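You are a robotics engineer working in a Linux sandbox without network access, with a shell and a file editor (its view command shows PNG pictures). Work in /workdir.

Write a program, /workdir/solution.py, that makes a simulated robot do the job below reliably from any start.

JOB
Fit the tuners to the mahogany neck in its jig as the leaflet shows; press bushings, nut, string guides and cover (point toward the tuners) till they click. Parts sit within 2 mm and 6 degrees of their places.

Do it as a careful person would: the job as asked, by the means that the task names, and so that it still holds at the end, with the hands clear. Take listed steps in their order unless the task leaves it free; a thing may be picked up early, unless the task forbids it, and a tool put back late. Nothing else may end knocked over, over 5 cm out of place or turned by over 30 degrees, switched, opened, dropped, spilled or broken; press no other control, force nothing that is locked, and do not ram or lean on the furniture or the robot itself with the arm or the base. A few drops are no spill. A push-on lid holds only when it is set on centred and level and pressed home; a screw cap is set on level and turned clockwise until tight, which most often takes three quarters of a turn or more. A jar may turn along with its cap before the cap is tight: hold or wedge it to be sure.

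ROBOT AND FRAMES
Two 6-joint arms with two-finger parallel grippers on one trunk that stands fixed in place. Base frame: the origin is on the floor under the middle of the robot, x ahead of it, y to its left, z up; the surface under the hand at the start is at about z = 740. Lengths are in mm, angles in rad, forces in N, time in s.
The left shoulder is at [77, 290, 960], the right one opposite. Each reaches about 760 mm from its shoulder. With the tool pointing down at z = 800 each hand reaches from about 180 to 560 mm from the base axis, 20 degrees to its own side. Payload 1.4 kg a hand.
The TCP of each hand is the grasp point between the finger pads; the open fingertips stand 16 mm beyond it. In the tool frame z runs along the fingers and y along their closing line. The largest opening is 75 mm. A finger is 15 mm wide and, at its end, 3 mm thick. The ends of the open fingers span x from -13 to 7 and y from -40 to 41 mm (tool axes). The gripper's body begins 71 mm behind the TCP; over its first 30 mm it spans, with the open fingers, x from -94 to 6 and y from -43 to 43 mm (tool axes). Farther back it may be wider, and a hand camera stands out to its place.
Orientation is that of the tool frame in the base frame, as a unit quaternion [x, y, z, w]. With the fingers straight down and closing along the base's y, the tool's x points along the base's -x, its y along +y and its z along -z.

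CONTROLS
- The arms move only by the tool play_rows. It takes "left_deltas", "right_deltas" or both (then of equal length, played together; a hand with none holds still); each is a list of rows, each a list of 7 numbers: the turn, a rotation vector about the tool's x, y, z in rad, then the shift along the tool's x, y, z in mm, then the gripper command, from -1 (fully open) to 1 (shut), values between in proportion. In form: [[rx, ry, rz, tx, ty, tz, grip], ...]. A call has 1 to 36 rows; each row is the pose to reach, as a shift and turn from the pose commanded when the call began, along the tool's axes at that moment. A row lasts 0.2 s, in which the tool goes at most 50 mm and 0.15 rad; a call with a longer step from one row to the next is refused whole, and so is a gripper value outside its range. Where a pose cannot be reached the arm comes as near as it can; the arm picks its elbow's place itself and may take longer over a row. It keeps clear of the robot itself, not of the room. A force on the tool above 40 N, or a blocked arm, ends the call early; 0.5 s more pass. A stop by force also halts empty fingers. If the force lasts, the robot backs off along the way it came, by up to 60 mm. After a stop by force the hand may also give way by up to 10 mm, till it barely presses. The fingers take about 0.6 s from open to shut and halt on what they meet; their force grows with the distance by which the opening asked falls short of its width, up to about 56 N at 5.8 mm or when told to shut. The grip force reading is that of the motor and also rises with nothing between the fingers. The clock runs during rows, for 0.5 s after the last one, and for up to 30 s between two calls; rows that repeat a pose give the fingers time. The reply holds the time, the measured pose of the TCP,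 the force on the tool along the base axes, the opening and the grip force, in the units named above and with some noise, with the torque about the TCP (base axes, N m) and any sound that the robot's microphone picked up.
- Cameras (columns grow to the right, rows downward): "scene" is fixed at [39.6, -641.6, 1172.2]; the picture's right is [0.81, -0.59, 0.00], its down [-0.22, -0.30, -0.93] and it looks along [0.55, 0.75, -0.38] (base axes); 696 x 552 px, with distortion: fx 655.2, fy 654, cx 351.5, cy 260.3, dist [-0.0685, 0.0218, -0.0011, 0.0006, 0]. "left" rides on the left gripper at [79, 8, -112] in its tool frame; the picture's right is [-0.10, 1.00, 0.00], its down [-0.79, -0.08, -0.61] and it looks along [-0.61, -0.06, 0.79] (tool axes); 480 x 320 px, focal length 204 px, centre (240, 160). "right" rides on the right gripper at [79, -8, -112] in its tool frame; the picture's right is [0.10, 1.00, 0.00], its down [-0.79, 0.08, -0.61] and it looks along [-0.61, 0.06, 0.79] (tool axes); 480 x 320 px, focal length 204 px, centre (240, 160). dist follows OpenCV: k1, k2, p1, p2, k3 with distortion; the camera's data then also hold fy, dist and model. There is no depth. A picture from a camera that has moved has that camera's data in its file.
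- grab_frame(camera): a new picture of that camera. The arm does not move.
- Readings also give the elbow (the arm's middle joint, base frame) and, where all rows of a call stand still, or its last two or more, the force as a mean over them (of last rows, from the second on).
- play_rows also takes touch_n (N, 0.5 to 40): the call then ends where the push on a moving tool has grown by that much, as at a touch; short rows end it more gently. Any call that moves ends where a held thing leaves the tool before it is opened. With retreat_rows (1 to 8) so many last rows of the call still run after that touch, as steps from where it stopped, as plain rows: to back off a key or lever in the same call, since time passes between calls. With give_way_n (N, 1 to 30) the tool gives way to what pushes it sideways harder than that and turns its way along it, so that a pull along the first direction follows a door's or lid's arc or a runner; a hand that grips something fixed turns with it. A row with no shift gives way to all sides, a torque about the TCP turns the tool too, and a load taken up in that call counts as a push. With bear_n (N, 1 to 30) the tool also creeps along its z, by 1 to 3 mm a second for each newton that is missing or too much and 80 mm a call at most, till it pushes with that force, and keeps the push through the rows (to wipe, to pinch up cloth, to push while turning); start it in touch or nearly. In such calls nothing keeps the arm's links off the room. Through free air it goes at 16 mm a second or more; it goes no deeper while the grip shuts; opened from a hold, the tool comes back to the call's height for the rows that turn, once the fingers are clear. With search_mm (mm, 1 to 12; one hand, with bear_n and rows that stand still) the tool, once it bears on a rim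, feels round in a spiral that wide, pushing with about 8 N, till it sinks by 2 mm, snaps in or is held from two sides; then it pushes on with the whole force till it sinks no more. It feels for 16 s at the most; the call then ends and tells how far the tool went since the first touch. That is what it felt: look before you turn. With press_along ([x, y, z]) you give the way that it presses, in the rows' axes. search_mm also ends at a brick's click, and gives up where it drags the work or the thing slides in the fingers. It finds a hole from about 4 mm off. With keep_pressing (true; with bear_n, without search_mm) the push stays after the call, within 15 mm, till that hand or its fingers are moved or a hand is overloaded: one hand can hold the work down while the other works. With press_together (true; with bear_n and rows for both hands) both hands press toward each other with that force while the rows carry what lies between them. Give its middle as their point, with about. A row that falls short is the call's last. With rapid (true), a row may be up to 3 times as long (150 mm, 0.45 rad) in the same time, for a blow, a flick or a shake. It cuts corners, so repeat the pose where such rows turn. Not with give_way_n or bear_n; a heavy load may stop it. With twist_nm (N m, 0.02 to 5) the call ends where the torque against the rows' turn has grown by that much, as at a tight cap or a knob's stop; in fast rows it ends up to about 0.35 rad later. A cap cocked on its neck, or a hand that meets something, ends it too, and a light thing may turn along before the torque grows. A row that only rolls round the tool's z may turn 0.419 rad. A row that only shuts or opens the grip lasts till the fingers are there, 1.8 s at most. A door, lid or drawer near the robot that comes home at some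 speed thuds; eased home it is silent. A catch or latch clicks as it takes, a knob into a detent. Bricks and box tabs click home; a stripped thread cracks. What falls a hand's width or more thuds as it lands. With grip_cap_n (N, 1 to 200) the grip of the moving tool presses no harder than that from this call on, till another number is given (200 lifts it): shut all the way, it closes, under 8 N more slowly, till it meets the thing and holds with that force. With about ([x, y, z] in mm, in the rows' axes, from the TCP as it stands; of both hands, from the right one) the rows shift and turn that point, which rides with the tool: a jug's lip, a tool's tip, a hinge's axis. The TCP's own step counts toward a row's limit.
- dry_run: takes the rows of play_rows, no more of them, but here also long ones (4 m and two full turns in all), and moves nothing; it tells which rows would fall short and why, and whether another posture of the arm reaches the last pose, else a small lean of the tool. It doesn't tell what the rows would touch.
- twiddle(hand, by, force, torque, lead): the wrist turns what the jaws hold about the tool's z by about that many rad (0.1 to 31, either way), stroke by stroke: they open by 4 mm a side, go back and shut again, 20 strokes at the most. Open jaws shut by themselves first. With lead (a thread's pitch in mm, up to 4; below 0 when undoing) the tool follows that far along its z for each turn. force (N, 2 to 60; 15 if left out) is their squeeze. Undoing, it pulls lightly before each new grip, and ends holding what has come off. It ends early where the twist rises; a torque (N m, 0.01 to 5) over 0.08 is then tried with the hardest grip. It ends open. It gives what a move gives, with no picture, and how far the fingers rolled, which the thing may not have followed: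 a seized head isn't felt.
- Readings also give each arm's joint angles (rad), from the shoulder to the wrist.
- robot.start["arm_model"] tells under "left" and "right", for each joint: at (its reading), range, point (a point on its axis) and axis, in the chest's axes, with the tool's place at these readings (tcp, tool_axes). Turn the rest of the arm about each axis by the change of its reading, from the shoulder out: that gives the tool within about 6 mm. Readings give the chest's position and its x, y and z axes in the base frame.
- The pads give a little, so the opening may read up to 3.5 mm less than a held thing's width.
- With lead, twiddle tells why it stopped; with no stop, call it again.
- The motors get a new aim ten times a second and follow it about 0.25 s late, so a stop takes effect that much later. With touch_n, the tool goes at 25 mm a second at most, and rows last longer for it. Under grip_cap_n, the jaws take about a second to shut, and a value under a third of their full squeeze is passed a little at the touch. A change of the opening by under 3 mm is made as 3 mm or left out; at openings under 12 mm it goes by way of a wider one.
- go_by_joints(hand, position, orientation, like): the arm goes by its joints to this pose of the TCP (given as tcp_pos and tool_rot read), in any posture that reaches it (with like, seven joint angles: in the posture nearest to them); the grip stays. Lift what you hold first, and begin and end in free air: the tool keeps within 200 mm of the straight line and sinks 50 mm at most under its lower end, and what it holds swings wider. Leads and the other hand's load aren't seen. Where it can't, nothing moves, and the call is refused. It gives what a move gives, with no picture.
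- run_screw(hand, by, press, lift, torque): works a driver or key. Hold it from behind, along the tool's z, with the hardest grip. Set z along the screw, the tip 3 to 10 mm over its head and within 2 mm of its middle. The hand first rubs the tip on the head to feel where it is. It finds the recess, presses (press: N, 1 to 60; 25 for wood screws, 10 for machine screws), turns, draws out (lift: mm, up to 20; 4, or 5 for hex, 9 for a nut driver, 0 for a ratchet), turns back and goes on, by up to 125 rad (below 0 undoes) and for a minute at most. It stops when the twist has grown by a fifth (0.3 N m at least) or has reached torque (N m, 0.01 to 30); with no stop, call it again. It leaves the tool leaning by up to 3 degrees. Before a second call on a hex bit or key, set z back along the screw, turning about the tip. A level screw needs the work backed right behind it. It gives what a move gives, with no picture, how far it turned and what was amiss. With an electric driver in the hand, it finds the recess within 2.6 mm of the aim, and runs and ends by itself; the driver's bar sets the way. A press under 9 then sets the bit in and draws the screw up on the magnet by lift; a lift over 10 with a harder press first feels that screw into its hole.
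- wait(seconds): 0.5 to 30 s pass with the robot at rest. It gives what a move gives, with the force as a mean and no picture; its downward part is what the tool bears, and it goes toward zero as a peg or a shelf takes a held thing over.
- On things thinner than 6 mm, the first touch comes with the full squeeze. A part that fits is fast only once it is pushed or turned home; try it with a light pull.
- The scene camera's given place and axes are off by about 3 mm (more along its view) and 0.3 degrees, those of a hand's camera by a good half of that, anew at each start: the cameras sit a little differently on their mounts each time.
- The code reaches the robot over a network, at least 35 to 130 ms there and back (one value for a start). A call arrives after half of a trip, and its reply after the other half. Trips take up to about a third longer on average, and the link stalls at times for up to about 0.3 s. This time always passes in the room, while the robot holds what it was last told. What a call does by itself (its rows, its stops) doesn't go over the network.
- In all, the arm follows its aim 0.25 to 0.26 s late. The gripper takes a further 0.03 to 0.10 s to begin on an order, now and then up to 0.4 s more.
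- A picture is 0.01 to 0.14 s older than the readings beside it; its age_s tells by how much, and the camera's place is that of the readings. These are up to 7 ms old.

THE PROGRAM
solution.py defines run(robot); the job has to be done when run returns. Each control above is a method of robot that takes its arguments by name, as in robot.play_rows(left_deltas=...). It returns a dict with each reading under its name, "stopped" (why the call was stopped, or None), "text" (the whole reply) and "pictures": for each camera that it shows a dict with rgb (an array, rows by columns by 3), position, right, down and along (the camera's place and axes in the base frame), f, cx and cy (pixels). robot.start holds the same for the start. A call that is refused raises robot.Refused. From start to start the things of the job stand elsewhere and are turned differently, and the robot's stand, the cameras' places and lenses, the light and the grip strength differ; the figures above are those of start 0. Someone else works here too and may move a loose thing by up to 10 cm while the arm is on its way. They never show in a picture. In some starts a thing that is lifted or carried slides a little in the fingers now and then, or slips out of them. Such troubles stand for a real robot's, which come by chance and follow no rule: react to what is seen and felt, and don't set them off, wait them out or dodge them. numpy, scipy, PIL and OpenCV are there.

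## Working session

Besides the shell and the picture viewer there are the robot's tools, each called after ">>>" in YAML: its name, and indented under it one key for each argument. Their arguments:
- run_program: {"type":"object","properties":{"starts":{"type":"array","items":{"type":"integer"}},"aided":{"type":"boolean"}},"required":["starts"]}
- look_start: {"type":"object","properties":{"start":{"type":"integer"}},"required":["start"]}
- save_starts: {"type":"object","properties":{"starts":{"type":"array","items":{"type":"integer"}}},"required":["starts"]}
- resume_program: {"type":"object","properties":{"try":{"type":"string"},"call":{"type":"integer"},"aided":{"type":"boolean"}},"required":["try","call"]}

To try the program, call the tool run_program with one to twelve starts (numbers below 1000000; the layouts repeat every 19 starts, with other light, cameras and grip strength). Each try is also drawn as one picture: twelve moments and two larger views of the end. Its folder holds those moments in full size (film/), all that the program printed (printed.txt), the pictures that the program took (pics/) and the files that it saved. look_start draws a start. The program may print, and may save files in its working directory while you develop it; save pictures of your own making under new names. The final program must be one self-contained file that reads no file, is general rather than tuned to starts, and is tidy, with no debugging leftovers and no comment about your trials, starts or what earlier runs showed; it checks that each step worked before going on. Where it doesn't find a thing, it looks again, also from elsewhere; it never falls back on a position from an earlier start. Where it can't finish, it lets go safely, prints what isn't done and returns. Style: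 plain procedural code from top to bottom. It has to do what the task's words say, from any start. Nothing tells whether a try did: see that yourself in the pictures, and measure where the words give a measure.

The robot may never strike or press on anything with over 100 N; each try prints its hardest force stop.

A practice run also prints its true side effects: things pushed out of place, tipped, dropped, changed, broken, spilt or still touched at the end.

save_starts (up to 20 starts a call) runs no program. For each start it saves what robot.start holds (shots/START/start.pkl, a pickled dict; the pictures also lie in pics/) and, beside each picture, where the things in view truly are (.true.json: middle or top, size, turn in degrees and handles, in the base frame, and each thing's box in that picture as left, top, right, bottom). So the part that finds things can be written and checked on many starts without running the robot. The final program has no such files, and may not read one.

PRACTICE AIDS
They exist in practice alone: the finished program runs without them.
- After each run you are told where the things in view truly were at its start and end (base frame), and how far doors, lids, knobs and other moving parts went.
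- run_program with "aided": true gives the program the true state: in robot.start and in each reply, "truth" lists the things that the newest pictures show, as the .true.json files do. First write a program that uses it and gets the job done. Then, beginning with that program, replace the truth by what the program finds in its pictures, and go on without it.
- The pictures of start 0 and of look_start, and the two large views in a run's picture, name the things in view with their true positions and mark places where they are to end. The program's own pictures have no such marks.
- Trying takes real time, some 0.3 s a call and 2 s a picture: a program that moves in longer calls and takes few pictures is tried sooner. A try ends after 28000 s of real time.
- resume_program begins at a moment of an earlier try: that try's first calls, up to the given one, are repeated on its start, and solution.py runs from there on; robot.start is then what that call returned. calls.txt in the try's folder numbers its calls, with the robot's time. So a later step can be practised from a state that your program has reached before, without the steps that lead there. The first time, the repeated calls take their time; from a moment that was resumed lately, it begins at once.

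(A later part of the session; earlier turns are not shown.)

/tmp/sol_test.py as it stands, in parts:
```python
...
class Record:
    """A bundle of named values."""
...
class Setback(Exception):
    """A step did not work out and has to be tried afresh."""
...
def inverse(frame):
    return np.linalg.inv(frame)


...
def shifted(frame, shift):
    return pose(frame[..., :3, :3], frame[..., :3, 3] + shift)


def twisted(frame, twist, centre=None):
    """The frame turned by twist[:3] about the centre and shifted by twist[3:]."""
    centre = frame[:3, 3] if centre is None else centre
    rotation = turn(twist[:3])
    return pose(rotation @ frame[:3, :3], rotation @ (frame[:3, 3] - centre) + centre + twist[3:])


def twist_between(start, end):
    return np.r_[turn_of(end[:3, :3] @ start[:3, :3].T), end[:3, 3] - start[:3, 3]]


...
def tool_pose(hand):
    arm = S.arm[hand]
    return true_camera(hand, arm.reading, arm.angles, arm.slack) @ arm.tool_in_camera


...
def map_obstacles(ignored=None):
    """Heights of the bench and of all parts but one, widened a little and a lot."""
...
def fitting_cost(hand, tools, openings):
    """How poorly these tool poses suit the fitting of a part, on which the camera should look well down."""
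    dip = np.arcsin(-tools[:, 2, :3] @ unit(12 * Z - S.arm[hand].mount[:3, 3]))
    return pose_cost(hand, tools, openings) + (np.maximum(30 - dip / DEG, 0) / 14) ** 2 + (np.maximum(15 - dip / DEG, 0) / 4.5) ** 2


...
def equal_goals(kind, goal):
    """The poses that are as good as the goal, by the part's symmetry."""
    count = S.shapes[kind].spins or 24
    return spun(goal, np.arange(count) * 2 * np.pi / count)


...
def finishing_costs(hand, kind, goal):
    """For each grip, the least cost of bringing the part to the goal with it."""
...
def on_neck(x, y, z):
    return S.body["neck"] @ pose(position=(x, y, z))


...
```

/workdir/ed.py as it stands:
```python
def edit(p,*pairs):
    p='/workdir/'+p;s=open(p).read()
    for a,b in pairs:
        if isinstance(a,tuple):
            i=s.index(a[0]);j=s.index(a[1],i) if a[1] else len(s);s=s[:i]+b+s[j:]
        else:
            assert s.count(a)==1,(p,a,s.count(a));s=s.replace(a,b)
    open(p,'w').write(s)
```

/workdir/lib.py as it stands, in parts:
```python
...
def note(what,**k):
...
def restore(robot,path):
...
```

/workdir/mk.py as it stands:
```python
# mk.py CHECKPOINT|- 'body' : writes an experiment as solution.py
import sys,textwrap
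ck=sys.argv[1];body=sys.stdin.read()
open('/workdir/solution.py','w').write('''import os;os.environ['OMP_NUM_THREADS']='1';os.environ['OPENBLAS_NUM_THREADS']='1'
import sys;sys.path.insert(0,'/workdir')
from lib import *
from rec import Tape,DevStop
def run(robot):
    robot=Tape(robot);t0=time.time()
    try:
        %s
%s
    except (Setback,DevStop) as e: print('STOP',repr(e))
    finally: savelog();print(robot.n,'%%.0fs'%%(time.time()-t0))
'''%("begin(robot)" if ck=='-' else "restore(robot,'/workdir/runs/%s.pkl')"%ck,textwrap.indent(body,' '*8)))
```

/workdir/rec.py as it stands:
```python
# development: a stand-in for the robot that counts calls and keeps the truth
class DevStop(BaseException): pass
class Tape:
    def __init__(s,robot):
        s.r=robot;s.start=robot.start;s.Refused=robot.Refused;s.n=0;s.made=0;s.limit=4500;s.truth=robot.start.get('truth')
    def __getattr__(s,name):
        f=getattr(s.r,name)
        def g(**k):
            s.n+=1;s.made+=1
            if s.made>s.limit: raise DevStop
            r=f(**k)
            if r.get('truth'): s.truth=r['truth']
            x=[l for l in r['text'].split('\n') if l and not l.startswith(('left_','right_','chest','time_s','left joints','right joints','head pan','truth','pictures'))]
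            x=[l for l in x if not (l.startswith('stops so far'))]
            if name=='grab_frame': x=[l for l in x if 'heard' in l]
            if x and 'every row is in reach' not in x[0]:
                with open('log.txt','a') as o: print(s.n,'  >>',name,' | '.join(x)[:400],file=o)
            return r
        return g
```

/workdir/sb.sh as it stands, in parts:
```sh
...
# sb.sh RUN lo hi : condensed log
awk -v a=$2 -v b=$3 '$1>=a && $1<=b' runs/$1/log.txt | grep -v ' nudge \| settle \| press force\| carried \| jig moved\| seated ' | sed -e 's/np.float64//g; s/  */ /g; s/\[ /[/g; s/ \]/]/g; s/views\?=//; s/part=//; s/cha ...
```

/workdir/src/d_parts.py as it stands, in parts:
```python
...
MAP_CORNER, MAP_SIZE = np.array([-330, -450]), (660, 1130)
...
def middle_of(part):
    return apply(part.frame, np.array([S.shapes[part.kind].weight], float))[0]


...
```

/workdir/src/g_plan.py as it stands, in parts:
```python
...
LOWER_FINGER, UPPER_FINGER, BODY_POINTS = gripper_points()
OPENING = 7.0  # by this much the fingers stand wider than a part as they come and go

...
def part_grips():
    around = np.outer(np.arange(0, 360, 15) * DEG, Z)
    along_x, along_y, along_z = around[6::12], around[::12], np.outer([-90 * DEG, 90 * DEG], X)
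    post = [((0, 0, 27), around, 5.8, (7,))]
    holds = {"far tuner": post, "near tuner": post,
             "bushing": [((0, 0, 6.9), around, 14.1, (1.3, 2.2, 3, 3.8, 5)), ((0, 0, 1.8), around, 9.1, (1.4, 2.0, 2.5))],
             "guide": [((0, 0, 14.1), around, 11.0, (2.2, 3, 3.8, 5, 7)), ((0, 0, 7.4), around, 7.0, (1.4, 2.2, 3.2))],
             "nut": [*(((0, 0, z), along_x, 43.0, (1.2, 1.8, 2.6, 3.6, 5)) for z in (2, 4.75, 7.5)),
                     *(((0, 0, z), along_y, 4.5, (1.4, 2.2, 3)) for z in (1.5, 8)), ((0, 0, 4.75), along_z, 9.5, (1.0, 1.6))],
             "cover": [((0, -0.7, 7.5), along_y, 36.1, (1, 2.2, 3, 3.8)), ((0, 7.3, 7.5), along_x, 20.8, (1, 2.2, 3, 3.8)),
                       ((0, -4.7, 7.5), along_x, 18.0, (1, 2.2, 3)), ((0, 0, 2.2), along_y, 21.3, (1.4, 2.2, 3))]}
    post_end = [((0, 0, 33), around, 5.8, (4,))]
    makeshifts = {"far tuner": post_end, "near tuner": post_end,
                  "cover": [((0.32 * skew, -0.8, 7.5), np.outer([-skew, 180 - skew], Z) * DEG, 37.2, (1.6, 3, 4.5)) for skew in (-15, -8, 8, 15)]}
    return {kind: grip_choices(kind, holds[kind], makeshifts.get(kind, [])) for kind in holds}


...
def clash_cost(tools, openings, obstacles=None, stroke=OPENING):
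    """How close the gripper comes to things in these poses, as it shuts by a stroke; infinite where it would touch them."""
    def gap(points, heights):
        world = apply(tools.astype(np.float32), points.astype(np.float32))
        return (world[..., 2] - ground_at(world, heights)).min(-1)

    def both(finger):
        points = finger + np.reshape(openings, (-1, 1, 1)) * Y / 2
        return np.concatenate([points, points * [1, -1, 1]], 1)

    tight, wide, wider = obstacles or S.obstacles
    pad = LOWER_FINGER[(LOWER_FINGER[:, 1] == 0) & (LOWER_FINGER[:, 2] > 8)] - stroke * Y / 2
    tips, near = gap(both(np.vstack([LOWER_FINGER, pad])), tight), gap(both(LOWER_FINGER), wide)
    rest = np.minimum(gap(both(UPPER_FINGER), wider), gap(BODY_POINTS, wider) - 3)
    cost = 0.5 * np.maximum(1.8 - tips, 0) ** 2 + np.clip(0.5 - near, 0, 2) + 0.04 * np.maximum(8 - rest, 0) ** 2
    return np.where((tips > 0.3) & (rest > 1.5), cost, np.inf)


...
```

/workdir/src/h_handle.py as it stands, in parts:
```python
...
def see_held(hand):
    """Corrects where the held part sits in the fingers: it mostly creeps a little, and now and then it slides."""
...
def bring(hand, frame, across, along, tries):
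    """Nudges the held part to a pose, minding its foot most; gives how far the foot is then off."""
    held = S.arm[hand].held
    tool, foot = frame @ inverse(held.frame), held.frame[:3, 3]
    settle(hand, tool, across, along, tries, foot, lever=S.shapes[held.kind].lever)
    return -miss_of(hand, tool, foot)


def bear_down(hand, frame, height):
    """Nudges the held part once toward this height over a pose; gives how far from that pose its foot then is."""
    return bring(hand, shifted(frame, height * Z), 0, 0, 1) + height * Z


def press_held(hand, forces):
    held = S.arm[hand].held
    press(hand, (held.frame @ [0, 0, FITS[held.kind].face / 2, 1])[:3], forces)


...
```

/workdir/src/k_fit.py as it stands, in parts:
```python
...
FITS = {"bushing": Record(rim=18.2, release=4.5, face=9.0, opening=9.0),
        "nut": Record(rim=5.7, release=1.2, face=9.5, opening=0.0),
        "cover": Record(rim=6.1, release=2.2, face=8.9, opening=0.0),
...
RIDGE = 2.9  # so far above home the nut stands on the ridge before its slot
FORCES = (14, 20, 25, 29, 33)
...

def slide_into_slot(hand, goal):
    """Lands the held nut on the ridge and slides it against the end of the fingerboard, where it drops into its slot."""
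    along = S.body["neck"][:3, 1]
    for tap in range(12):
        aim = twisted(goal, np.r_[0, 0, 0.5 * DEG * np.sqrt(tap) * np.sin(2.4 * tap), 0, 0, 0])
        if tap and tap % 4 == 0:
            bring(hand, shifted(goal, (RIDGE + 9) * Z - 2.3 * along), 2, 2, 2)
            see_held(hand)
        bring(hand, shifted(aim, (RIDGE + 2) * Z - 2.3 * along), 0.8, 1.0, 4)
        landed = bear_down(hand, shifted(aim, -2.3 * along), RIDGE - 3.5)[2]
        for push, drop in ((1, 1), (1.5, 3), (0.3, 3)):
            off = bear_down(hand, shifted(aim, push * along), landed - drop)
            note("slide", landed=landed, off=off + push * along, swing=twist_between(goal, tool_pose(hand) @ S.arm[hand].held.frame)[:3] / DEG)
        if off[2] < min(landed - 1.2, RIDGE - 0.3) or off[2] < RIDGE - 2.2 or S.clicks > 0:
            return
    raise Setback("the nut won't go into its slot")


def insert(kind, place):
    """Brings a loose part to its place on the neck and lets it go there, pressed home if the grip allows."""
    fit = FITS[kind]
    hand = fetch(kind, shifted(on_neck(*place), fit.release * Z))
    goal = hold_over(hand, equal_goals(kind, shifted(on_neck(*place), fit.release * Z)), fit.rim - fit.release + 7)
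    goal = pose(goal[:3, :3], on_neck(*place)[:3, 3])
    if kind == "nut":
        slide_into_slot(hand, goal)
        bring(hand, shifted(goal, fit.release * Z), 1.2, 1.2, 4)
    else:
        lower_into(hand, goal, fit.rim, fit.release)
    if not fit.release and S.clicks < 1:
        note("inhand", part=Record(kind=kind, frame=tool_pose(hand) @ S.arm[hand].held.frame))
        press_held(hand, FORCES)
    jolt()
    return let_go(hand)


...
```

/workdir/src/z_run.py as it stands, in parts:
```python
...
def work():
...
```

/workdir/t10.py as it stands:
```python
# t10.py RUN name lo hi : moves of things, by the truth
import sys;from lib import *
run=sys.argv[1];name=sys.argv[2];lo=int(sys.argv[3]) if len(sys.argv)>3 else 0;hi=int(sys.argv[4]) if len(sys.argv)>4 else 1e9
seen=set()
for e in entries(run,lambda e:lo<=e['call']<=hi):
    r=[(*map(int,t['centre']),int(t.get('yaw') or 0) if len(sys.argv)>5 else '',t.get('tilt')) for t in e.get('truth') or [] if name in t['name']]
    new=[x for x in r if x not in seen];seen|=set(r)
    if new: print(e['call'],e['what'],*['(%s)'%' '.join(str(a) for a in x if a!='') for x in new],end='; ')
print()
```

View /workdir/runs/070_start3/film.png

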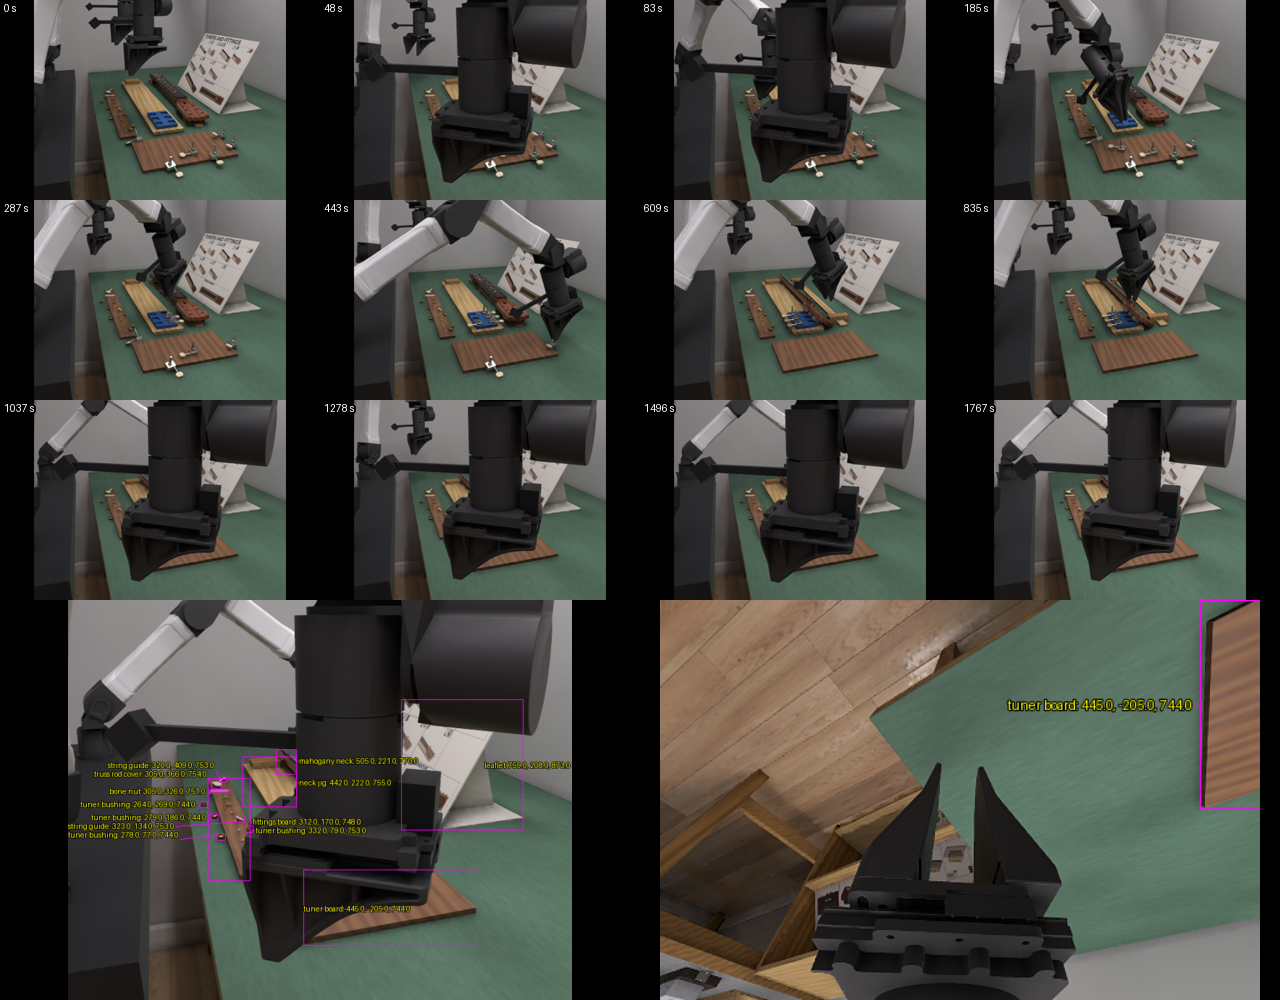

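```bash
cd /workdir && cat > t54.py <<'E'
import sys;from t8h import *
for r in sys.argv[1:]:
    c=sorted(glob.glob(f'runs/{r}/ck_*.pkl'),key=lambda s:int(s.split('_')[-1][:-4]))
    restore(R(),c[0]);del S.robot.n
    map_obstacles();G=S.grips['nut']
    for off in (1.2,0,-0.8,-1.5):
        goal=shifted(on_neck(0,103.55,20.3),off*Z);out=[]
        for h in HANDS:
            f=finishing_costs(h,'nut',goal)+G.costs
            for w in (43,4.5):
                ff=np.where(G.widths==w,f,np.inf);k=ff.argmin()
                gs=equal_goals('nut',goal);j=np.argmin([fitting_cost(h,(g@G.tools[k])[None],w+OPENING)[0] for g in gs])
                t=inverse(S.body['neck'])@gs[j]@G.tools[k]
                out.append('%s w%g c%.1f(g%.1f) x%s p%.0f'%(h[0],w,ff[k],G.costs[k],t[:2,0].round().astype(int),np.degrees(np.arcsin(t[2,0]))))
        print(r[9:],off,' | '.join(out))
E
python t54.py 070_start0 070_start12 070_start2 070_start8; grep -n "def map_ground" -A32 src/d_parts.py; grep -n "def neck_solids\|def neck_blocks\|NECK_END =" -A14 src/*.py | head -50
```

```text
0 1.2 l w43 cinf(g3.0) x[0 1] p0 | l w4.5 c6.0(g3.1) x[-1  0] p-42 | r w43 cinf(g3.0) x[0 1] p0 | r w4.5 c19.7(g3.1) x[-1  0] p-54
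0 0 l w43 cinf(g3.0) x[0 1] p0 | l w4.5 c7.0(g3.1) x[-1  0] p-42 | r w43 cinf(g3.0) x[0 1] p0 | r w4.5 c20.6(g3.1) x[-1  0] p-54
0 -0.8 l w43 cinf(g3.0) x[0 1] p0 | l w4.5 cinf(g3.0) x[0 1] p0 | r w43 cinf(g3.0) x[0 1] p0 | r w4.5 cinf(g3.0) x[0 1] p0
0 -1.5 l w43 cinf(g3.0) x[0 1] p0 | l w4.5 cinf(g3.0) x[0 1] p0 | r w43 cinf(g3.0) x[0 1] p0 | r w4.5 cinf(g3.0) x[0 1] p0
12 1.2 l w43 cinf(g3.0) x[0 1] p0 | l w4.5 c9.5(g3.1) x[-1  0] p-42 | r w43 cinf(g3.0) x[0 1] p0 | r w4.5 cinf(g3.0) x[0 1] p0
12 0 l w43 cinf(g3.0) x[0 1] p0 | l w4.5 c10.4(g3.1) x[-1  0] p-42 | r w43 cinf(g3.0) x[0 1] p0 | r w4.5 cinf(g3.0) x[0 1] p0
12 -0.8 l w43 cinf(g3.0) x[0 1] p0 | l w4.5 cinf(g3.0) x[0 1] p0 | r w43 cinf(g3.0) x[0 1] p0 | r w4.5 cinf(g3.0) x[0 1] p0
12 -1.5 l w43 cinf(g3.0) x[0 1] p0 | l w4.5 cinf(g3.0) x[0 1] p0 | r w43 cinf(g3.0) x[0 1] p0 | r w4.5 cinf(g3.0) x[0 1] p0
2 1.2 l w43 c5.0(g0.9) x[0 1] p-42 | l w4.5 c6.6(g3.1) x[-1  0] p-42 | r w43 c1.6(g0.8) x[0 1] p24 | r w4.5 c2.8(g1.4) x[-1  0] p-18
2 0 l w43 c6.2(g0.9) x[0 1] p-36 | l w4.5 c7.5(g3.1) x[-1  0] p-42 | r w43 c3.0(g0.9) x[0 1] p42 | r w4.5 c4.3(g3.1) x[-1  0] p-24
2 -0.8 l w43 c7.1(g3.1) x[0 1] p-42 | l w4.5 cinf(g3.0) x[0 1] p0 | r w43 c3.9(g3.1) x[0 1] p30 | r w4.5 cinf(g3.0) x[0 1] p0
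2 -1.5 l w43 c7.6(g3.1) x[0 1] p-42 | l w4.5 cinf(g3.0) x[0 1] p0 | r w43 c4.3(g3.1) x[0 1] p36 | r w4.5 cinf(g3.0) x[0 1] p0
8 1.2 l w43 c2.6(g0.8) x[0 1] p-30 | l w4.5 c3.1(g1.4) x[-1  0] p-24 | r w43 c9.1(g0.9) x[ 0 -1] p-48 | r w4.5 c8.6(g3.1) x[-1  0] p-42
8 0 l w43 c4.0(g3.1) x[ 0 -1] p24 | l w4.5 c4.5(g3.1) x[-1  0] p-24 | r w43 c9.6(g0.9) x[ 0 -1] p-48 | r w4.5 c9.6(g3.1) x[-1  0] p-42
8 -0.8 l w43 c4.0(g3.1) x[ 0 -1] p18 | l w4.5 cinf(g3.0) x[0 1] p0 | r w43 c11.0(g2.0) x[ 0 -1] p-48 | r w4.5 cinf(g3.0) x[0 1] p0
8 -1.5 l w43 c4.3(g3.1) x[ 0 -1] p18 | l w4.5 cinf(g3.0) x[0 1] p0 | r w43 c11.4(g3.1) x[ 0 -1] p-48 | r w4.5 cinf(g3.0) x[0 1] p0
185:def map_ground():
186-    S.ground = np.full(MAP_SIZE, TABLE, np.float32)
187-    for outline, _, _, _ in ground_blocks():
188-        fill(S.ground, (outline[:, :2] - MAP_CORNER)[:, ::-1], float(outline[:, 2].mean()))
189-    S.footing = cv2.erode(S.ground, np.ones((3, 3)))
190-
191-
192-def ground_at(points, ground=None):
193-    cells = np.clip((points[..., :2] - MAP_CORNER + 0.5).astype(int), 0, np.subtract(MAP_SIZE, 1))
194-    return (S.ground if ground is None else ground)[cells[..., 0], cells[..., 1]]
195-
196-
197-def evidence(view):
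198-    """For each material, a map of how well each pixel speaks for it rather than for the bare bench."""
199-    if getattr(view, "maps", None) is not None:
200-        return view.maps
201-    labels = np.zeros(PICTURE, np.uint8)
202-    for outline, foot, top, side in ground_blocks():
203-        for points, name in ((np.vstack([outline, outline * [1, 1, 0] + foot * Z]), side), (outline, top)):
204-            fill(labels, silhouette(view.camera, points), list(BACKDROP).index(name))
205-    table = np.array(list(BACKDROP.values()), np.float32)[labels]
206-    mean = cv2.GaussianBlur(table[..., :3], (0, 0), 1.1)
207-    variance = cv2.GaussianBlur(table[..., :3] ** 2 + table[..., 3:] ** 2, (0, 0), 1.1) - mean**2
208-    tone, rgb = cv2.GaussianBlur(view.tone, (0, 0), 0.6), cv2.GaussianBlur(view.rgb, (0, 0), 0.6)
209-    grain = (2.2 / (rgb[..., [0, 2, 1]] + 2)) ** 2
210-    away = tone - mean
211-    away[..., 2] = np.where(away[..., 2] < 0, away[..., 2] / 4, away[..., 2])
212-    strange = np.clip((np.sqrt(np.sum(away**2 / (variance + grain), -1)) - 1.8) / 1.8, 0, 1)
213-    red, blue, light = np.moveaxis(tone, -1, 0)
214-
215-    def within(value, low, high, margin):
216-        return np.clip(np.minimum(value - low, high - value) / margin + 1, 0, 1)
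217-
src/c_bench.py:18:HEAD_TOP, FINGERBOARD_TOP, NECK_BALANCE, NECK_END = 14.0, 26.0, 255.0, 545.2
src/c_bench.py-19-POSTS = [(x, y) for y in (-40, 0, 40) for x in (21, -21)]
src/c_bench.py-20-GUIDE_HOLES = [(19, 70.2), (-19, 70.2)]
src/c_bench.py-21-CAVITY = (4.0, 63, 85)  # half width, from, to
src/c_bench.py-22-NUT_EDGE = 105.9
src/c_bench.py-23-HEAD_SIDE = [(0, -72.2), (38.7, -61), (37.2, -20), (36.7, 20), (36.5, 50), (35, 62), (32.5, 73), (28.7, 83), (24, 93)]
src/c_bench.py-24-
src/c_bench.py-25-
src/c_bench.py-26-def outline_marks(body, surface, corners, spacing, closed=True):
src/c_bench.py-27-    """Landmarks along a level outline that has the surface on its left, seen from above."""
src/c_bench.py-28-    corners, rows = np.array(corners, float), []
src/c_bench.py-29-    for start, end in zip(corners, np.roll(corners, -1, 0) if closed else corners[1:]):
src/c_bench.py-30-        count = max(round(length(end - start) / spacing), 1)
src/c_bench.py-31-        for share in (np.arange(count) + 0.5) / count:
src/c_bench.py-32-            rows.append(np.r_[start + share * (end - start), unit(end - start), SURFACES[surface],
```

```bash
cd /workdir && sed -n 168,184p src/d_parts.py; cat > t55.py <<'E'
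import sys;from t8h import *
r='070_start0'
c=sorted(glob.glob(f'runs/{r}/ck_*.pkl'),key=lambda s:int(s.split('_')[-1][:-4]));print(c)
for k in c:
    restore(R(),k);del S.robot.n
    map_obstacles();G=S.grips['nut']
    goal=shifted(on_neck(0,103.55,20.3),1.2*Z)
    print(goal[:3,3],[p for p in [(p.kind,middle_of(p).round()) for p in S.parts] if abs(p[1][0])<70 and 40<p[1][1]<160])
    f=finishing_costs('left','nut',goal);print(np.sum(f[G.widths==43]<np.inf))
    print(S.obstacles[0][int(-24-MAP_CORNER[0]):int(-17-MAP_CORNER[0]),int(96-MAP_CORNER[1]):int(112-MAP_CORNER[1])].round().astype(int)-770)
E
python t55.py
```

```text
        body, *slab = SLABS[name]
        frame = S.body[body]
        blocks.append((apply(frame, np.array(rectangle(*slab))), 754 if slab[-1] > 754 else TABLE, top, side))
        if name == "strip":
            blocks += [(apply(frame, circle(*peg, 8)), 749, "jig", "dim") for peg in PEGS]
    head = [(k * x, y, HEAD_TOP) for k in (1, -1) for x, y in HEAD_SIDE] + [(k * 22, NUT_EDGE, HEAD_TOP) for k in (1, -1)]
    shank = [(k * neck_half_width(y), y, FINGERBOARD_TOP) for k in (1, -1) for y in (NUT_EDGE, NECK_END)]
    if S.cradle is not None:
        blocks += [(apply(S.cradle, np.array(rectangle(*slab))), TABLE, top, "dim") for *slab, top in CRADLE]
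    if S.neck_known:
        neck = S.body["neck"]
        tops = ((head, "mahogany"), (rectangle(0, 103.5, 21.5, 2.6, 20.5), "dim"), (rectangle(0, 98.7, 21.5, 2.2, 23.2), "dim"),
                (shank, "any"), (rectangle(0, 121, 21.5, 15, FINGERBOARD_TOP), "dim"))
        blocks += [(apply(neck, np.array(outline)), neck[2, 3] + 13 * (name == "dim"), name, "dim" if name == "dim" else "any") for outline, name in tops]
    return blocks


['runs/070_start0/ck_147.pkl', 'runs/070_start0/ck_203.pkl', 'runs/070_start0/ck_325.pkl', 'runs/070_start0/ck_379.pkl', 'runs/070_start0/ck_430.pkl', 'runs/070_start0/ck_493.pkl', 'runs/070_start0/ck_586.pkl', 'runs/070_start0/ck_690.pkl']
[114.35  94.15 785.54] []
0
[[-16 -16 -16 -16 -16 -16 -16 -16 -16 -16 -16 -16 -16 -16 -16 -16]
 [-16 -16 -16 -16 -16 -16 -16 -16 -16 -16 -16 -16 -16 -16 -16 -16]
 [-16 -16 -16 -16 -16 -16 -16 -16 -16 -16 -16 -16 -16 -16 -16 -16]
 [-16 -16 -16 -16 -16 -16 -16 -16 -16 -16 -16 -16 -16 -16 -16 -16]
 [-16 -16 -16 -16 -16 -16 -16 -16 -16 -16 -16 -16 -16 -16 -16 -16]
 [-16 -16 -16 -16 -16 -16 -16 -16 -16 -16 -16 -16 -16 -16 -16 -16]
 [-16 -16 -16 -16 -16 -16 -16 -16 -16 -16 -16 -16 -16 -16 -16 -16]]
[114.34  94.16 785.66] []
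0
[[-16 -16 -16 -16 -16 -16 -16 -16 -16 -16 -16 -16 -16 -16 -16 -16]
 [-16 -16 -16 -16 -16 -16 -16 -16 -16 -16 -16 -16 -16 -16 -16 -16]
 [-16 -16 -16 -16 -16 -16 -16 -16 -16 -16 -16 -16 -16 -16 -16 -16]
 [-16 -16 -16 -16 -16 -16 -16 -16 -16 -16 -16 -16 -16 -16 -16 -16]
 [-16 -16 -16 -16 -16 -16 -16 -16 -16 -16 -16 -16 -16 -16 -16 -16]
 [-16 -16 -16 -16 -16 -16 -16 -16 -16 -16 -16 -16 -16 -16 -16 -16]
 [-16 -16 -16 -16 -16 -16 -16 -16 -16 -16 -16 -16 -16 -16 -16 -16]]
[114.34  94.14 785.69] [('far tuner', array([ 24.,  41., 768.]))]
0
[[-16 -16 -16 -16 -16 -16 -16 -16 -16 -16 -16 -16 -16 -16 -16 -16]
 [-16 -16 -16 -16 -16 -16 -16 -16 -16 -16 -16 -16 -16 -16 -16 -16]
 [-16 -16 -16 -16 -16 -16 -16 -16 -16 -16 -16 -16 -16 -16 -16 -16]
 [-16 -16 -16 -16 -16 -16 -16 -16 -16 -16 -16 -16 -16 -16 -16 -16]
 [-16 -16 -16 -16 -16 -16 -16 -16 -16 -16 -16 -16 -16 -16 -16 -16]
 [-16 -16 -16 -16 -16 -16 -16 -16 -16 -16 -16 -16 -16 -16 -16 -16]
 [-16 -16 -16 -16 -16 -16 -16 -16 -16 -16 -16 -16 -16 -16 -16 -16]]
[114.31  94.15 785.71] [('far tuner', array([ 24.,  41., 768.]))]
0
[[-16 -16 -16 -16 -16 -16 -16 -16 -16 -16 -16 -16 -16 -16 -16 -16]
 [-16 -16 -16 -16 -16 -16 -16 -16 -16 -16 -16 -16 -16 -16 -16 -16]
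 [-16 -16 -16 -16 -16 -16 -16 -16 -16 -16 -16 -16 -16 -16 -16 -16]
 [-16 -16 -16 -16 -16 -16 -16 -16 -16 -16 -16 -16 -16 -16 -16 -16]
 [-16 -16 -16 -16 -16 -16 -16 -16 -16 -16 -16 -16 -16 -16 -16 -16]
 [-16 -16 -16 -16 -16 -16 -16 -16 -16 -16 -16 -16 -16 -16 -16 -16]
 [-16 -16 -16 -16 -16 -16 -16 -16 -16 -16 -16 -16 -16 -16 -16 -16]]
[114.31  94.14 785.7 ] [('far tuner', array([ 24.,  41., 768.]))]
0
[[-16 -16 -16 -16 -16 -16 -16 -16 -16 -16 -16 -16 -16 -16 -16 -16]
 [-16 -16 -16 -16 -16 -16 -16 -16 -16 -16 -16 -16 -16 -16 -16 -16]
 [-16 -16 -16 -16 -16 -16 -16 -16 -16 -16 -16 -16 -16 -16 -16 -16]
 [-16 -16 -16 -16 -16 -16 -16 -16 -16 -16 -16 -16 -16 -16 -16 -16]
 [-16 -16 -16 -16 -16 -16 -16 -16 -16 -16 -16 -16 -16 -16 -16 -16]
 [-16 -16 -16 -16 -16 -16 -16 -16 -16 -16 -16 -16 -16 -16 -16 -16]
 [-16 -16 -16 -16 -16 -16 -16 -16 -16 -16 -16 -16 -16 -16 -16 -16]]
[114.32  94.14 785.66] [('far tuner', array([ 24.,  41., 768.])), ('near tuner', array([-23.,  41., 768.]))]
0
[[-16 -16 -16 -16 -16 -16 -16 -16 -16 -16 -16 -16 -16 -16 -16 -16]
 [-16 -16 -16 -16 -16 -16 -16 -16 -16 -16 -16 -16 -16 -16 -16 -16]
 [-16 -16 -16 -16 -16 -16 -16 -16 -16 -16 -16 -16 -16 -16 -16 -16]
 [-16 -16 -16 -16 -16 -16 -16 -16 -16 -16 -16 -16 -16 -16 -16 -16]
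 [-16 -16 -16 -16 -16 -16 -16 -16 -16 -16 -16 -16 -16 -16 -16 -16]
 [-16 -16 -16 -16 -16 -16 -16 -16 -16 -16 -16 -16 -16 -16 -16 -16]
 [-16 -16 -16 -16 -16 -16 -16 -16 -16 -16 -16 -16 -16 -16 -16 -16]]
[  1.15 105.35 791.83] []
182
[[ 14  14  14  14  14  14  14 -16 -16 -16 -16 -16 -16 -16 -16 -16]
 [ 14  14  14  14  14  14  14  14  14  14 -16 -16 -16 -16 -16 -16]
 [ 14  14  14  14  14  14  14  14  14  14  14  14  14 -16 -16 -16]
 [ 14  14  24  24  24  24  24  24  21  21  21  21  26  26  26  26]
 [ 14  24  24  24  24  24  24  24  24  21  21  26  26  26  26  26]
 [ 14  24  24  24  24  24  24  24  24  21  21  26  26  26  26  26]
 [ 14  24  24  24  24  24  24  24  24  21  21  26  26  26  26  26]]
[  1.05 105.43 791.93] []
174
[[ 14  14  14  14  14  14  14 -16 -16 -16 -16 -16 -16 -16 -16 -16]
 [ 14  14  14  14  14  14  14  14  14  14  14 -16 -16 -16 -16 -16]
 [ 14  14  14  14  14  14  14  14  14  14  14  14  14 -16 -16 -16]
 [ 14  14  24  24  24  24  24  24  21  21  21  21  26  26  26  26]
 [ 14  24  24  24  24  24  24  24  24  21  21  26  26  26  26  26]
 [ 14  24  24  24  24  24  24  24  24  21  21  26  26  26  26  26]
 [ 14  24  24  24  24  24  24  24  24  21  21  26  26  26  26  26]]
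```

```bash
cd /workdir && cat > t56.py <<'E'
import glob,re,sys,collections
D=collections.defaultdict(list)
for r in sorted(sum([glob.glob(f'runs/{a}_*') for a in sys.argv[1:]],[])):
    kind=None;pend=False
    for l in open(f'{r}/log.txt'):
        m=re.search(r' (touch|inhand|held) .*?<([a-z ]+) \[',l)
        if m: kind=m[2]+('' if m[1]=='touch' else ' in hand')
        if 'snap' in l: pend=True
        m=re.search(r' press force=(\S+)',l)
        if m and pend: D[kind].append(round(float(m[1])));pend=False
for k in D: print(k,sorted(collections.Counter(D[k]).items()))
E
python t56.py 060 064 069
```

```text
bushing [(5, 1), (20, 46), (25, 68), (27, 1), (29, 5)]
nut [(14, 13), (20, 4), (25, 1)]
cover [(14, 1), (20, 16)]
guide in hand [(14, 20), (20, 4)]
guide [(14, 6), (20, 2)]
```

```bash
cd /workdir && python - <<'E'
from ed import edit
import re
s=open('src/k_fit.py').read()
a=s.index('def slide_into_slot');b=s.index('def insert')
s=s[:a]+'''def slide_into_slot(hand, goal):
    """Lands the held nut on the ridge, slides it against the end of the fingerboard and presses, until it clicks or has sunk in."""
    along = S.body["neck"][:3, 1]
    for tap in range(12):
        aim = twisted(goal, np.r_[0, 0, 0.5 * DEG * np.sqrt(tap) * np.sin(2.4 * tap), 0, 0, 0])
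        if tap and tap % 3 == 0:
            bring(hand, shifted(goal, (RIDGE + 9) * Z - 2.3 * along), 2, 2, 2)
            see_held(hand)
        bring(hand, shifted(aim, (RIDGE + 2) * Z - 2.3 * along), 0.8, 1.0, 4)
        landed = bear_down(hand, shifted(aim, -2.3 * along), RIDGE - 3)[2]
        for push, drop in ((2.5, -0.3), (3.5, 1), (1, 3)):
            off = bear_down(hand, shifted(aim, push * along), landed - drop) + push * along
            note("slide", landed=landed, off=off, swing=twist_between(goal, tool_pose(hand) @ S.arm[hand].held.frame)[:3] / DEG)
        if off[2] < landed + 1.2 and S.clicks < 1:
            note("inhand", part=Record(kind="nut", frame=tool_pose(hand) @ S.arm[hand].held.frame))
            press_held(hand, FORCES[:2])
        if S.clicks > 0 or (off[2] < min(landed - 1.6, RIDGE - 1) and off @ along > -1.2):
            return
    raise Setback("the nut won't go into its slot")


'''+s[b:]
open('src/k_fit.py','w').write(s)
edit('src/k_fit.py',('''        slide_into_slot(hand, goal)
        bring(hand, shifted(goal, fit.release * Z), 1.2, 1.2, 4)
''','''        slide_into_slot(hand, goal)
'''),('rim=5.7, release=1.2','rim=5.7, release=0.0'))
edit('src/g_plan.py',
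('''    pad = LOWER_FINGER[(LOWER_FINGER[:, 1] == 0) & (LOWER_FINGER[:, 2] > 8)] - stroke * Y / 2
    tips, near = gap(both(np.vstack([LOWER_FINGER, pad])), tight)''','''    tips, near = gap(both(np.vstack([LOWER_FINGER, PAD_RIM - stroke * Y / 2])), tight)'''),
('''OPENING = 7.0''','''PAD_RIM = np.array([*((x, 0, 16) for x in np.linspace(-5, 6, 7)), *((6, 0, z) for z in (14.5, 13, 11, 9)),
                    *((-5 - 0.75 * up, 0, 16 - up) for up in (1.2, 2.4, 4, 6))])
OPENING = 7.0'''),
('''            "nut": [*(((0, 0, z), along_x, 43.0, (1.2, 1.8, 2.6, 3.6, 5)) for z in (2, 4.75, 7.5)),
                     *(((0, 0, z), along_y, 4.5, (1.4, 2.2, 3)) for z in (1.5, 8)),''','''            "nut": [*(((0, 0, z), along_x, 43.0, (1.2, 1.8, 2.6, 3.6, 5)) for z in (0.8, 2, 4.75, 7.5, 8.7)),
                     *(((0, 0, z), along_y, 4.5, (1.4, 2.2, 3)) for z in (1.2, 8.9)),'''))
E
sed -i 's/restore(R(),c\[0\])/restore(R(),c[-2])/; s/for off in (1.2,0,-0.8,-1.5)/for off in (0,)/' t54.py; python t54.py 070_start0 070_start12 070_start14 070_start15 070_start18 070_start2 070_start8
```

```text
0 0 l w43 c2.3(g0.8) x[0 1] p-36 | l w4.5 c3.6(g2.6) x[-1  0] p-24 | r w43 c5.6(g0.9) x[ 0 -1] p-42 | r w4.5 c7.0(g3.1) x[-1  0] p-42
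12 0 l w43 c4.3(g0.8) x[0 1] p-36 | l w4.5 c4.1(g3.1) x[-1  0] p-30 | r w43 c22.5(g1.9) x[ 0 -1] p-48 | r w4.5 c10.9(g3.1) x[-1  0] p-48
14 0 l w43 c5.4(g3.1) x[ 0 -1] p30 | l w4.5 c4.2(g3.1) x[-1  0] p-30 | r w43 c29.8(g3.0) x[ 0 -1] p-48 | r w4.5 c11.0(g3.1) x[-1  0] p-48
15 0 l w43 c2.2(g0.8) x[0 1] p-36 | l w4.5 c3.9(g3.1) x[-1  0] p-30 | r w43 c1.3(g0.8) x[ 0 -1] p-18 | r w4.5 c1.9(g1.3) x[-1  0] p0
18 0 l w43 c2.2(g0.9) x[0 1] p-30 | l w4.5 c2.5(g1.4) x[-1  0] p-12 | r w43 c3.2(g0.9) x[ 0 -1] p-36 | r w4.5 c5.3(g3.1) x[-1  0] p-36
2 0 l w43 c3.7(g3.1) x[0 1] p-30 | l w4.5 c3.7(g2.6) x[-1  0] p-18 | r w43 c2.0(g0.9) x[ 0 -1] p-24 | r w4.5 c1.9(g1.3) x[-1  0] p-0
8 0 l w43 c1.7(g0.8) x[0 1] p6 | l w4.5 c1.7(g1.3) x[-1  0] p0 | r w43 c2.0(g0.9) x[ 0 -1] p-30 | r w4.5 c4.3(g3.1) x[-1  0] p-30
```

```bash
cd /workdir && awk '$1>=440 && $1<=552' runs/070_start3/log.txt | grep -v ' nudge \| settle ' | sed -e 's/np.float64//g; s/array//g; s/  */ /g; s/\[ /[/g; s/ \]/]/g' | cut -c1-200; python t10.py 070_start3 neck 440 560 y | tr ';' '\n' | grep -v cradle | cut -c1-120 | tail -12; grep -c "lost" runs/0{60,64,69,70}_*/log.txt | tr '\n' ' ' | sed 's/runs.//g; s/.log.txt//g'; grep -l "the neck isn't in the fingers" runs/*/printed.txt
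```

```text
455 neck views=m269/141,m212/133,m250/217,m179/171 off=[115. 8.3 -5.9],[122.1 8.2 -5.7],[130.2 8.1 -5.5] neck=[0. -0. -1.6 114.7 10. 764.4] truth_=[([564.0, 230.0, 777.0], 0, [764.0, 791.0])]
455 neckgrip choice=[90. 5. 10.] cost=0.43
463 shut miss=[0.2 0.3 -0.1 0.6 0.3 -0.8] width=47.10
464 carried views=m118/59 off=[114.8 8.8 -6.7],[121.7 8.7 -5.8],[129.7 8.5 -4.7] roll=-0.29
466 carried views=m120/59 off=[115. 8. -6.3],[121.9 7.9 -4.9],[129.6 7.7 -3.4] roll=-0.15
468 carried views=m130/58 off=[108.6 9. 16.4],[115.9 8.8 19.6],[124.3 8.7 23.1] roll=1.47
470 carried views=m151/55 off=[104.3 6.4 46.8],[104.2 6.4 47.3],[104.2 6.4 48.] roll=-0.30
471 >> play_rows stopped in row 10 (left hand): the held thing left the tool; the commanded pose is now the measured one
471 lost width=0.00 at=[33.8 254.8 849.5]
471 setback trouble=the neck isn't in the fingers as it should be
484 jig moved=[0. 0. -0.1 0.1 0.1 0.]
504 neck views=m48/1,m65/2,m5/5,m22/8 off=[104.3 7.1 47.4],[103.9 7.1 47.6],[103.4 7.1 47.9] neck=[0.1 -0.3 -0. 104.2 8.7 817.7] truth_=[([505.0, 221.0, 770.0], 38, [731.0, 810.0])]
550 neck views=m14/1,m0/0,m3/3,m3/3 off=[199.4 -76.1 -9.5],[213.8 -77.1 -26.3],[230.3 -78.2 -45.5] neck=[-3.9 -2.1 -3.3 199.4 -74.5 760.8] truth_=[([505.0, 221.0, 770.0], 38, [731.0, 810.0])]
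550 setback trouble=the neck isn't to be found
455 neck (564 230 777 -92 0)
 463 shut (563 230 778 -92 0)
 468 carried (557 230 802 -92 2)
 470 carried (546 228 830 -90 0)
 471 lost (505 221 770 -90 38)
 
060_start11:0 060_start17:0 060_start2:0 060_start3:2 060_start6:0 060_start8:1 064_start0:0 064_start1:0 064_start11:1 064_start12:4 064_start17:2 064_start2:5 064_start4:2 064_start5:1 064_start7:0 069_start10:0 069_start11:1 069_start12:1 069_start13:1 069_start14:0 069_start16:0 069_start18:0 069_start4:0 069_start9:1 070_start0:1 070_start12:1 070_start14:0 070_start15:0 070_start18:0 070_start2:0 070_start3:1 070_start8:0 runs/064_start12/printed.txt
runs/069_start11/printed.txt
runs/070_start3/printed.txt
```

```bash
cd /workdir && sed -n 1,76p src/f_survey.py; sed -n 1,60p src/c_bench.py | grep -v "^$" | sed -n 1,75p
```

```text
# ---------------------------------------------------------------- getting to know the bench

def view_of(hand, target, distance, **options):
    tool, cost = viewpoint(hand, np.array(target, float), distance, **options)
    if np.isinf(cost):
        raise Setback(f"the {hand} camera can't get there")
    travel(hand, tool, np.inf)
    return look(hand)


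def nest_sides_found(view):
    """How many of the nest's sides lie in the picture just where they should."""
    marks = outline_marks("jig", "nest", rectangle(*SLABS["nest"][1:]), 4)
    error, found = match_marks(view, view.camera, marks[:, :3], marks[:, 3:6], marks, np.full(len(marks), 3.0))
    return sum(np.mean((found & (abs(error) < 2))[marks[:, 3:6] @ way > 0.9]) > 0.35 for way in (X, Y, -X, -Y))


def find_nest(hand, first):
    """Looks for the nest, centres the camera on it and ties the arm to the bench."""
    for guess in ((0, 0), (0, 0), (-100, -100), (-100, 100), (100, 100), (100, -100)):
        target = np.r_[guess, 762.0]
        for _ in range(4):
            travel(hand, viewpoint(hand, target, 290, steepness=15 * DEG)[0], np.inf)
            view = snap(hand)
            middle = nest_in(view)
            if middle is None or length(middle[:2] - target[:2]) < 35:
                break
            target[:2] = middle[:2]
        if middle is None:
            continue
        if first:
            S.origin = S.origin + middle
            view.camera = shifted(view.camera, -middle)
        saved = S.state.copy(), S.spread.copy(), dict(S.body)
        if nest_sides_found(anchor(view)) == 4 and view.matches > 100:
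            return view
        S.state, S.spread, S.body = saved
    raise Setback("the nest wasn't found")


def measure_fingers(hand):
    """Sees the fingers against the bench at three openings."""
    shots = []
    for width in (75, 45, 20):
        set_fingers(hand, width)
        shots.append((snap(hand), S.arm[hand].width))
    fit_fingers(hand, shots)


SURVEY = {"right": [(0, -110), (-130, -150), (-130, -270), (0, -260), (130, -270), (130, -140), (120, 20), (-130, -30)],
          "left": [(130, 130), (130, 300), (110, 460), (0, 480), (-130, 450), (-130, 330), (-130, 210), (-130, 90)]}
BENCH_AREAS = (((TABLE_FRONT, 80), (-90, 540)), ((TABLE_FRONT, 210), (-350, -90)))


def neck_pattern():
    """Points on and round the neck, and how each counts for mahogany, for rosewood and for a bright spot."""
    rows = [(x, y, HEAD_TOP, 0, 0, -3) for x, y in POSTS]
    rows += [(0, y, FINGERBOARD_TOP, 0, 0, 3) for y in (187.5, 245.3, 297, 343, 452.5, 481.3, 506.5)]
    for side in (1, -1):
        for gap, sign in ((-12, 0.5), (-4, 1), (4, -0.7), (12, -0.4)):
            rows += [(side * (x + gap), y, HEAD_TOP, sign, 0, 0) for x, y in HEAD_SIDE[1:]]
            rows += [(side * 12, -68 - gap, HEAD_TOP, sign, 0, 0)]
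            rows += [(side * (neck_half_width(y) + gap), y, FINGERBOARD_TOP, 0, sign, 0) for y in np.linspace(115, 535, 12)]
            rows += [(side * 12, y, FINGERBOARD_TOP, 0, sign, 0) for y in (NUT_EDGE - gap, NECK_END + gap)]
    return np.array(rows)


def neck_signs(view):
    """Where a picture shows mahogany, rosewood and bright spots, with a blank margin round it."""
    tone = cv2.GaussianBlur(view.tone, (0, 0), 1.2)
    woods = [np.exp(-np.sum(((tone - mean) / [0.08, 0.06, 0.8]) ** 2, -1) / 2) - 0.25 for mean in ((0.65, 0, -0.2), (0.34, 0.12, -0.45))]
    spots = np.clip(3 * (tone[..., 2] - cv2.GaussianBlur(tone[..., 2], (0, 0), 6)), -1, 1)
    return np.pad(np.dstack([*woods, spots]) * (view.mask == 0)[..., None], ((20, 20), (20, 20), (0, 0))).astype(np.float32)

# ---------------------------------------------------------------- the bench and its landmarks
TABLE, TABLE_FRONT = 740.0, -210.0
# Slabs as (body, centre x, centre y, half width, half length, top).
SLABS = {"jig": ("jig", 0, 239.2, 52, 316.3, 754), "nest": ("jig", 0, 0, 35.8, 62.1, 765),
         "cork": ("jig", 0, 518, 36, 26, 770), "strip": ("strip", 0, 0, 24, 260, 749),
         "board": ("board", 0, 0, 130, 75, 749)}
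# Surfaces whose edges are landmarks: the colour channel that falls across the edge, the least and
# greatest tone (red, blue, brightness) just inside it, and whether only its far edges will do.
SURFACES = {"jig": (1, 0, 0, 0.25, -9, -0.1, 9, -0.03, 9, 0), "nest": (-1, 0, 1, -9, 0.35, -9, 9, 9, 9, 0),
            "cork": (1, 0, 0, 0.45, -9, -0.4, 9, 9, 9, 0), "strip": (1, 0, 0, 0.36, -9, -0.8, 9, 9, 0.45, 0),
            "board": (1, 0, 0, 0.36, -9, -0.8, 9, 9, 0.45, 0), "mahogany": (1, 0, 0, 0.6, -9, -1.1, 9, 9, 0.3, 0),
            "fret": (1, 0, 0, 0.15, -0.2, -0.3, 0.7, 0.4, 9, 0), "rosewood": (0, -1, 0, 0.2, -0.05, -1.7, 0.9, 0.6, -0.3, 1)}
# The neck's frame has its origin under the headstock, midway between the middle post holes.
HEAD_TOP, FINGERBOARD_TOP, NECK_BALANCE, NECK_END = 14.0, 26.0, 255.0, 545.2
POSTS = [(x, y) for y in (-40, 0, 40) for x in (21, -21)]
GUIDE_HOLES = [(19, 70.2), (-19, 70.2)]
CAVITY = (4.0, 63, 85)  # half width, from, to
NUT_EDGE = 105.9
HEAD_SIDE = [(0, -72.2), (38.7, -61), (37.2, -20), (36.7, 20), (36.5, 50), (35, 62), (32.5, 73), (28.7, 83), (24, 93)]
def outline_marks(body, surface, corners, spacing, closed=True):
    """Landmarks along a level outline that has the surface on its left, seen from above."""
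    corners, rows = np.array(corners, float), []
    for start, end in zip(corners, np.roll(corners, -1, 0) if closed else corners[1:]):
        count = max(round(length(end - start) / spacing), 1)
        for share in (np.arange(count) + 0.5) / count:
            rows.append(np.r_[start + share * (end - start), unit(end - start), SURFACES[surface],
                              list(BODY_STATE).index(body)])
    return np.array(rows)
def rectangle(x, y, wide, long, height):
    return [[x + i * wide, y + j * long, height] for i, j in ((-1, -1), (1, -1), (1, 1), (-1, 1))]
def circle(x, y, radius, height, count):
    angles, reach = np.arange(count) * 2 * np.pi / count, radius / np.cos(np.pi / count)
    return np.c_[x + reach * np.cos(angles), y + reach * np.sin(angles), np.full(count, height)]
def bench_marks():
    return np.vstack([outline_marks(body, name, rectangle(*slab), 4 if name == "nest" else 6)
                      for name, (body, *slab) in SLABS.items()])
def neck_half_width(y):
    return 21.5 + (y - NUT_EDGE) * 6 / (NECK_END - NUT_EDGE)
def neck_marks():
    side = [(x, y, HEAD_TOP) for x, y in HEAD_SIDE]
    holes = [circle(x, y, 4.8, HEAD_TOP, 12) for x, y in POSTS] + [circle(x, y, 2.25, HEAD_TOP, 8) for x, y in GUIDE_HOLES]
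    holes.append(rectangle(0, (CAVITY[1] + CAVITY[2]) / 2, CAVITY[0], (CAVITY[2] - CAVITY[1]) / 2, HEAD_TOP))
    frets = NUT_EDGE + 610 * (1 - 2 ** (-np.arange(22) / 12))
    marks = [outline_marks("neck", "mahogany", [(-x, y, z) for x, y, z in side[:0:-1]] + side, 5, False)]
```

```bash
cd /workdir
python mk.py - <<'E'
work()
E
```

```text
(no output)
```

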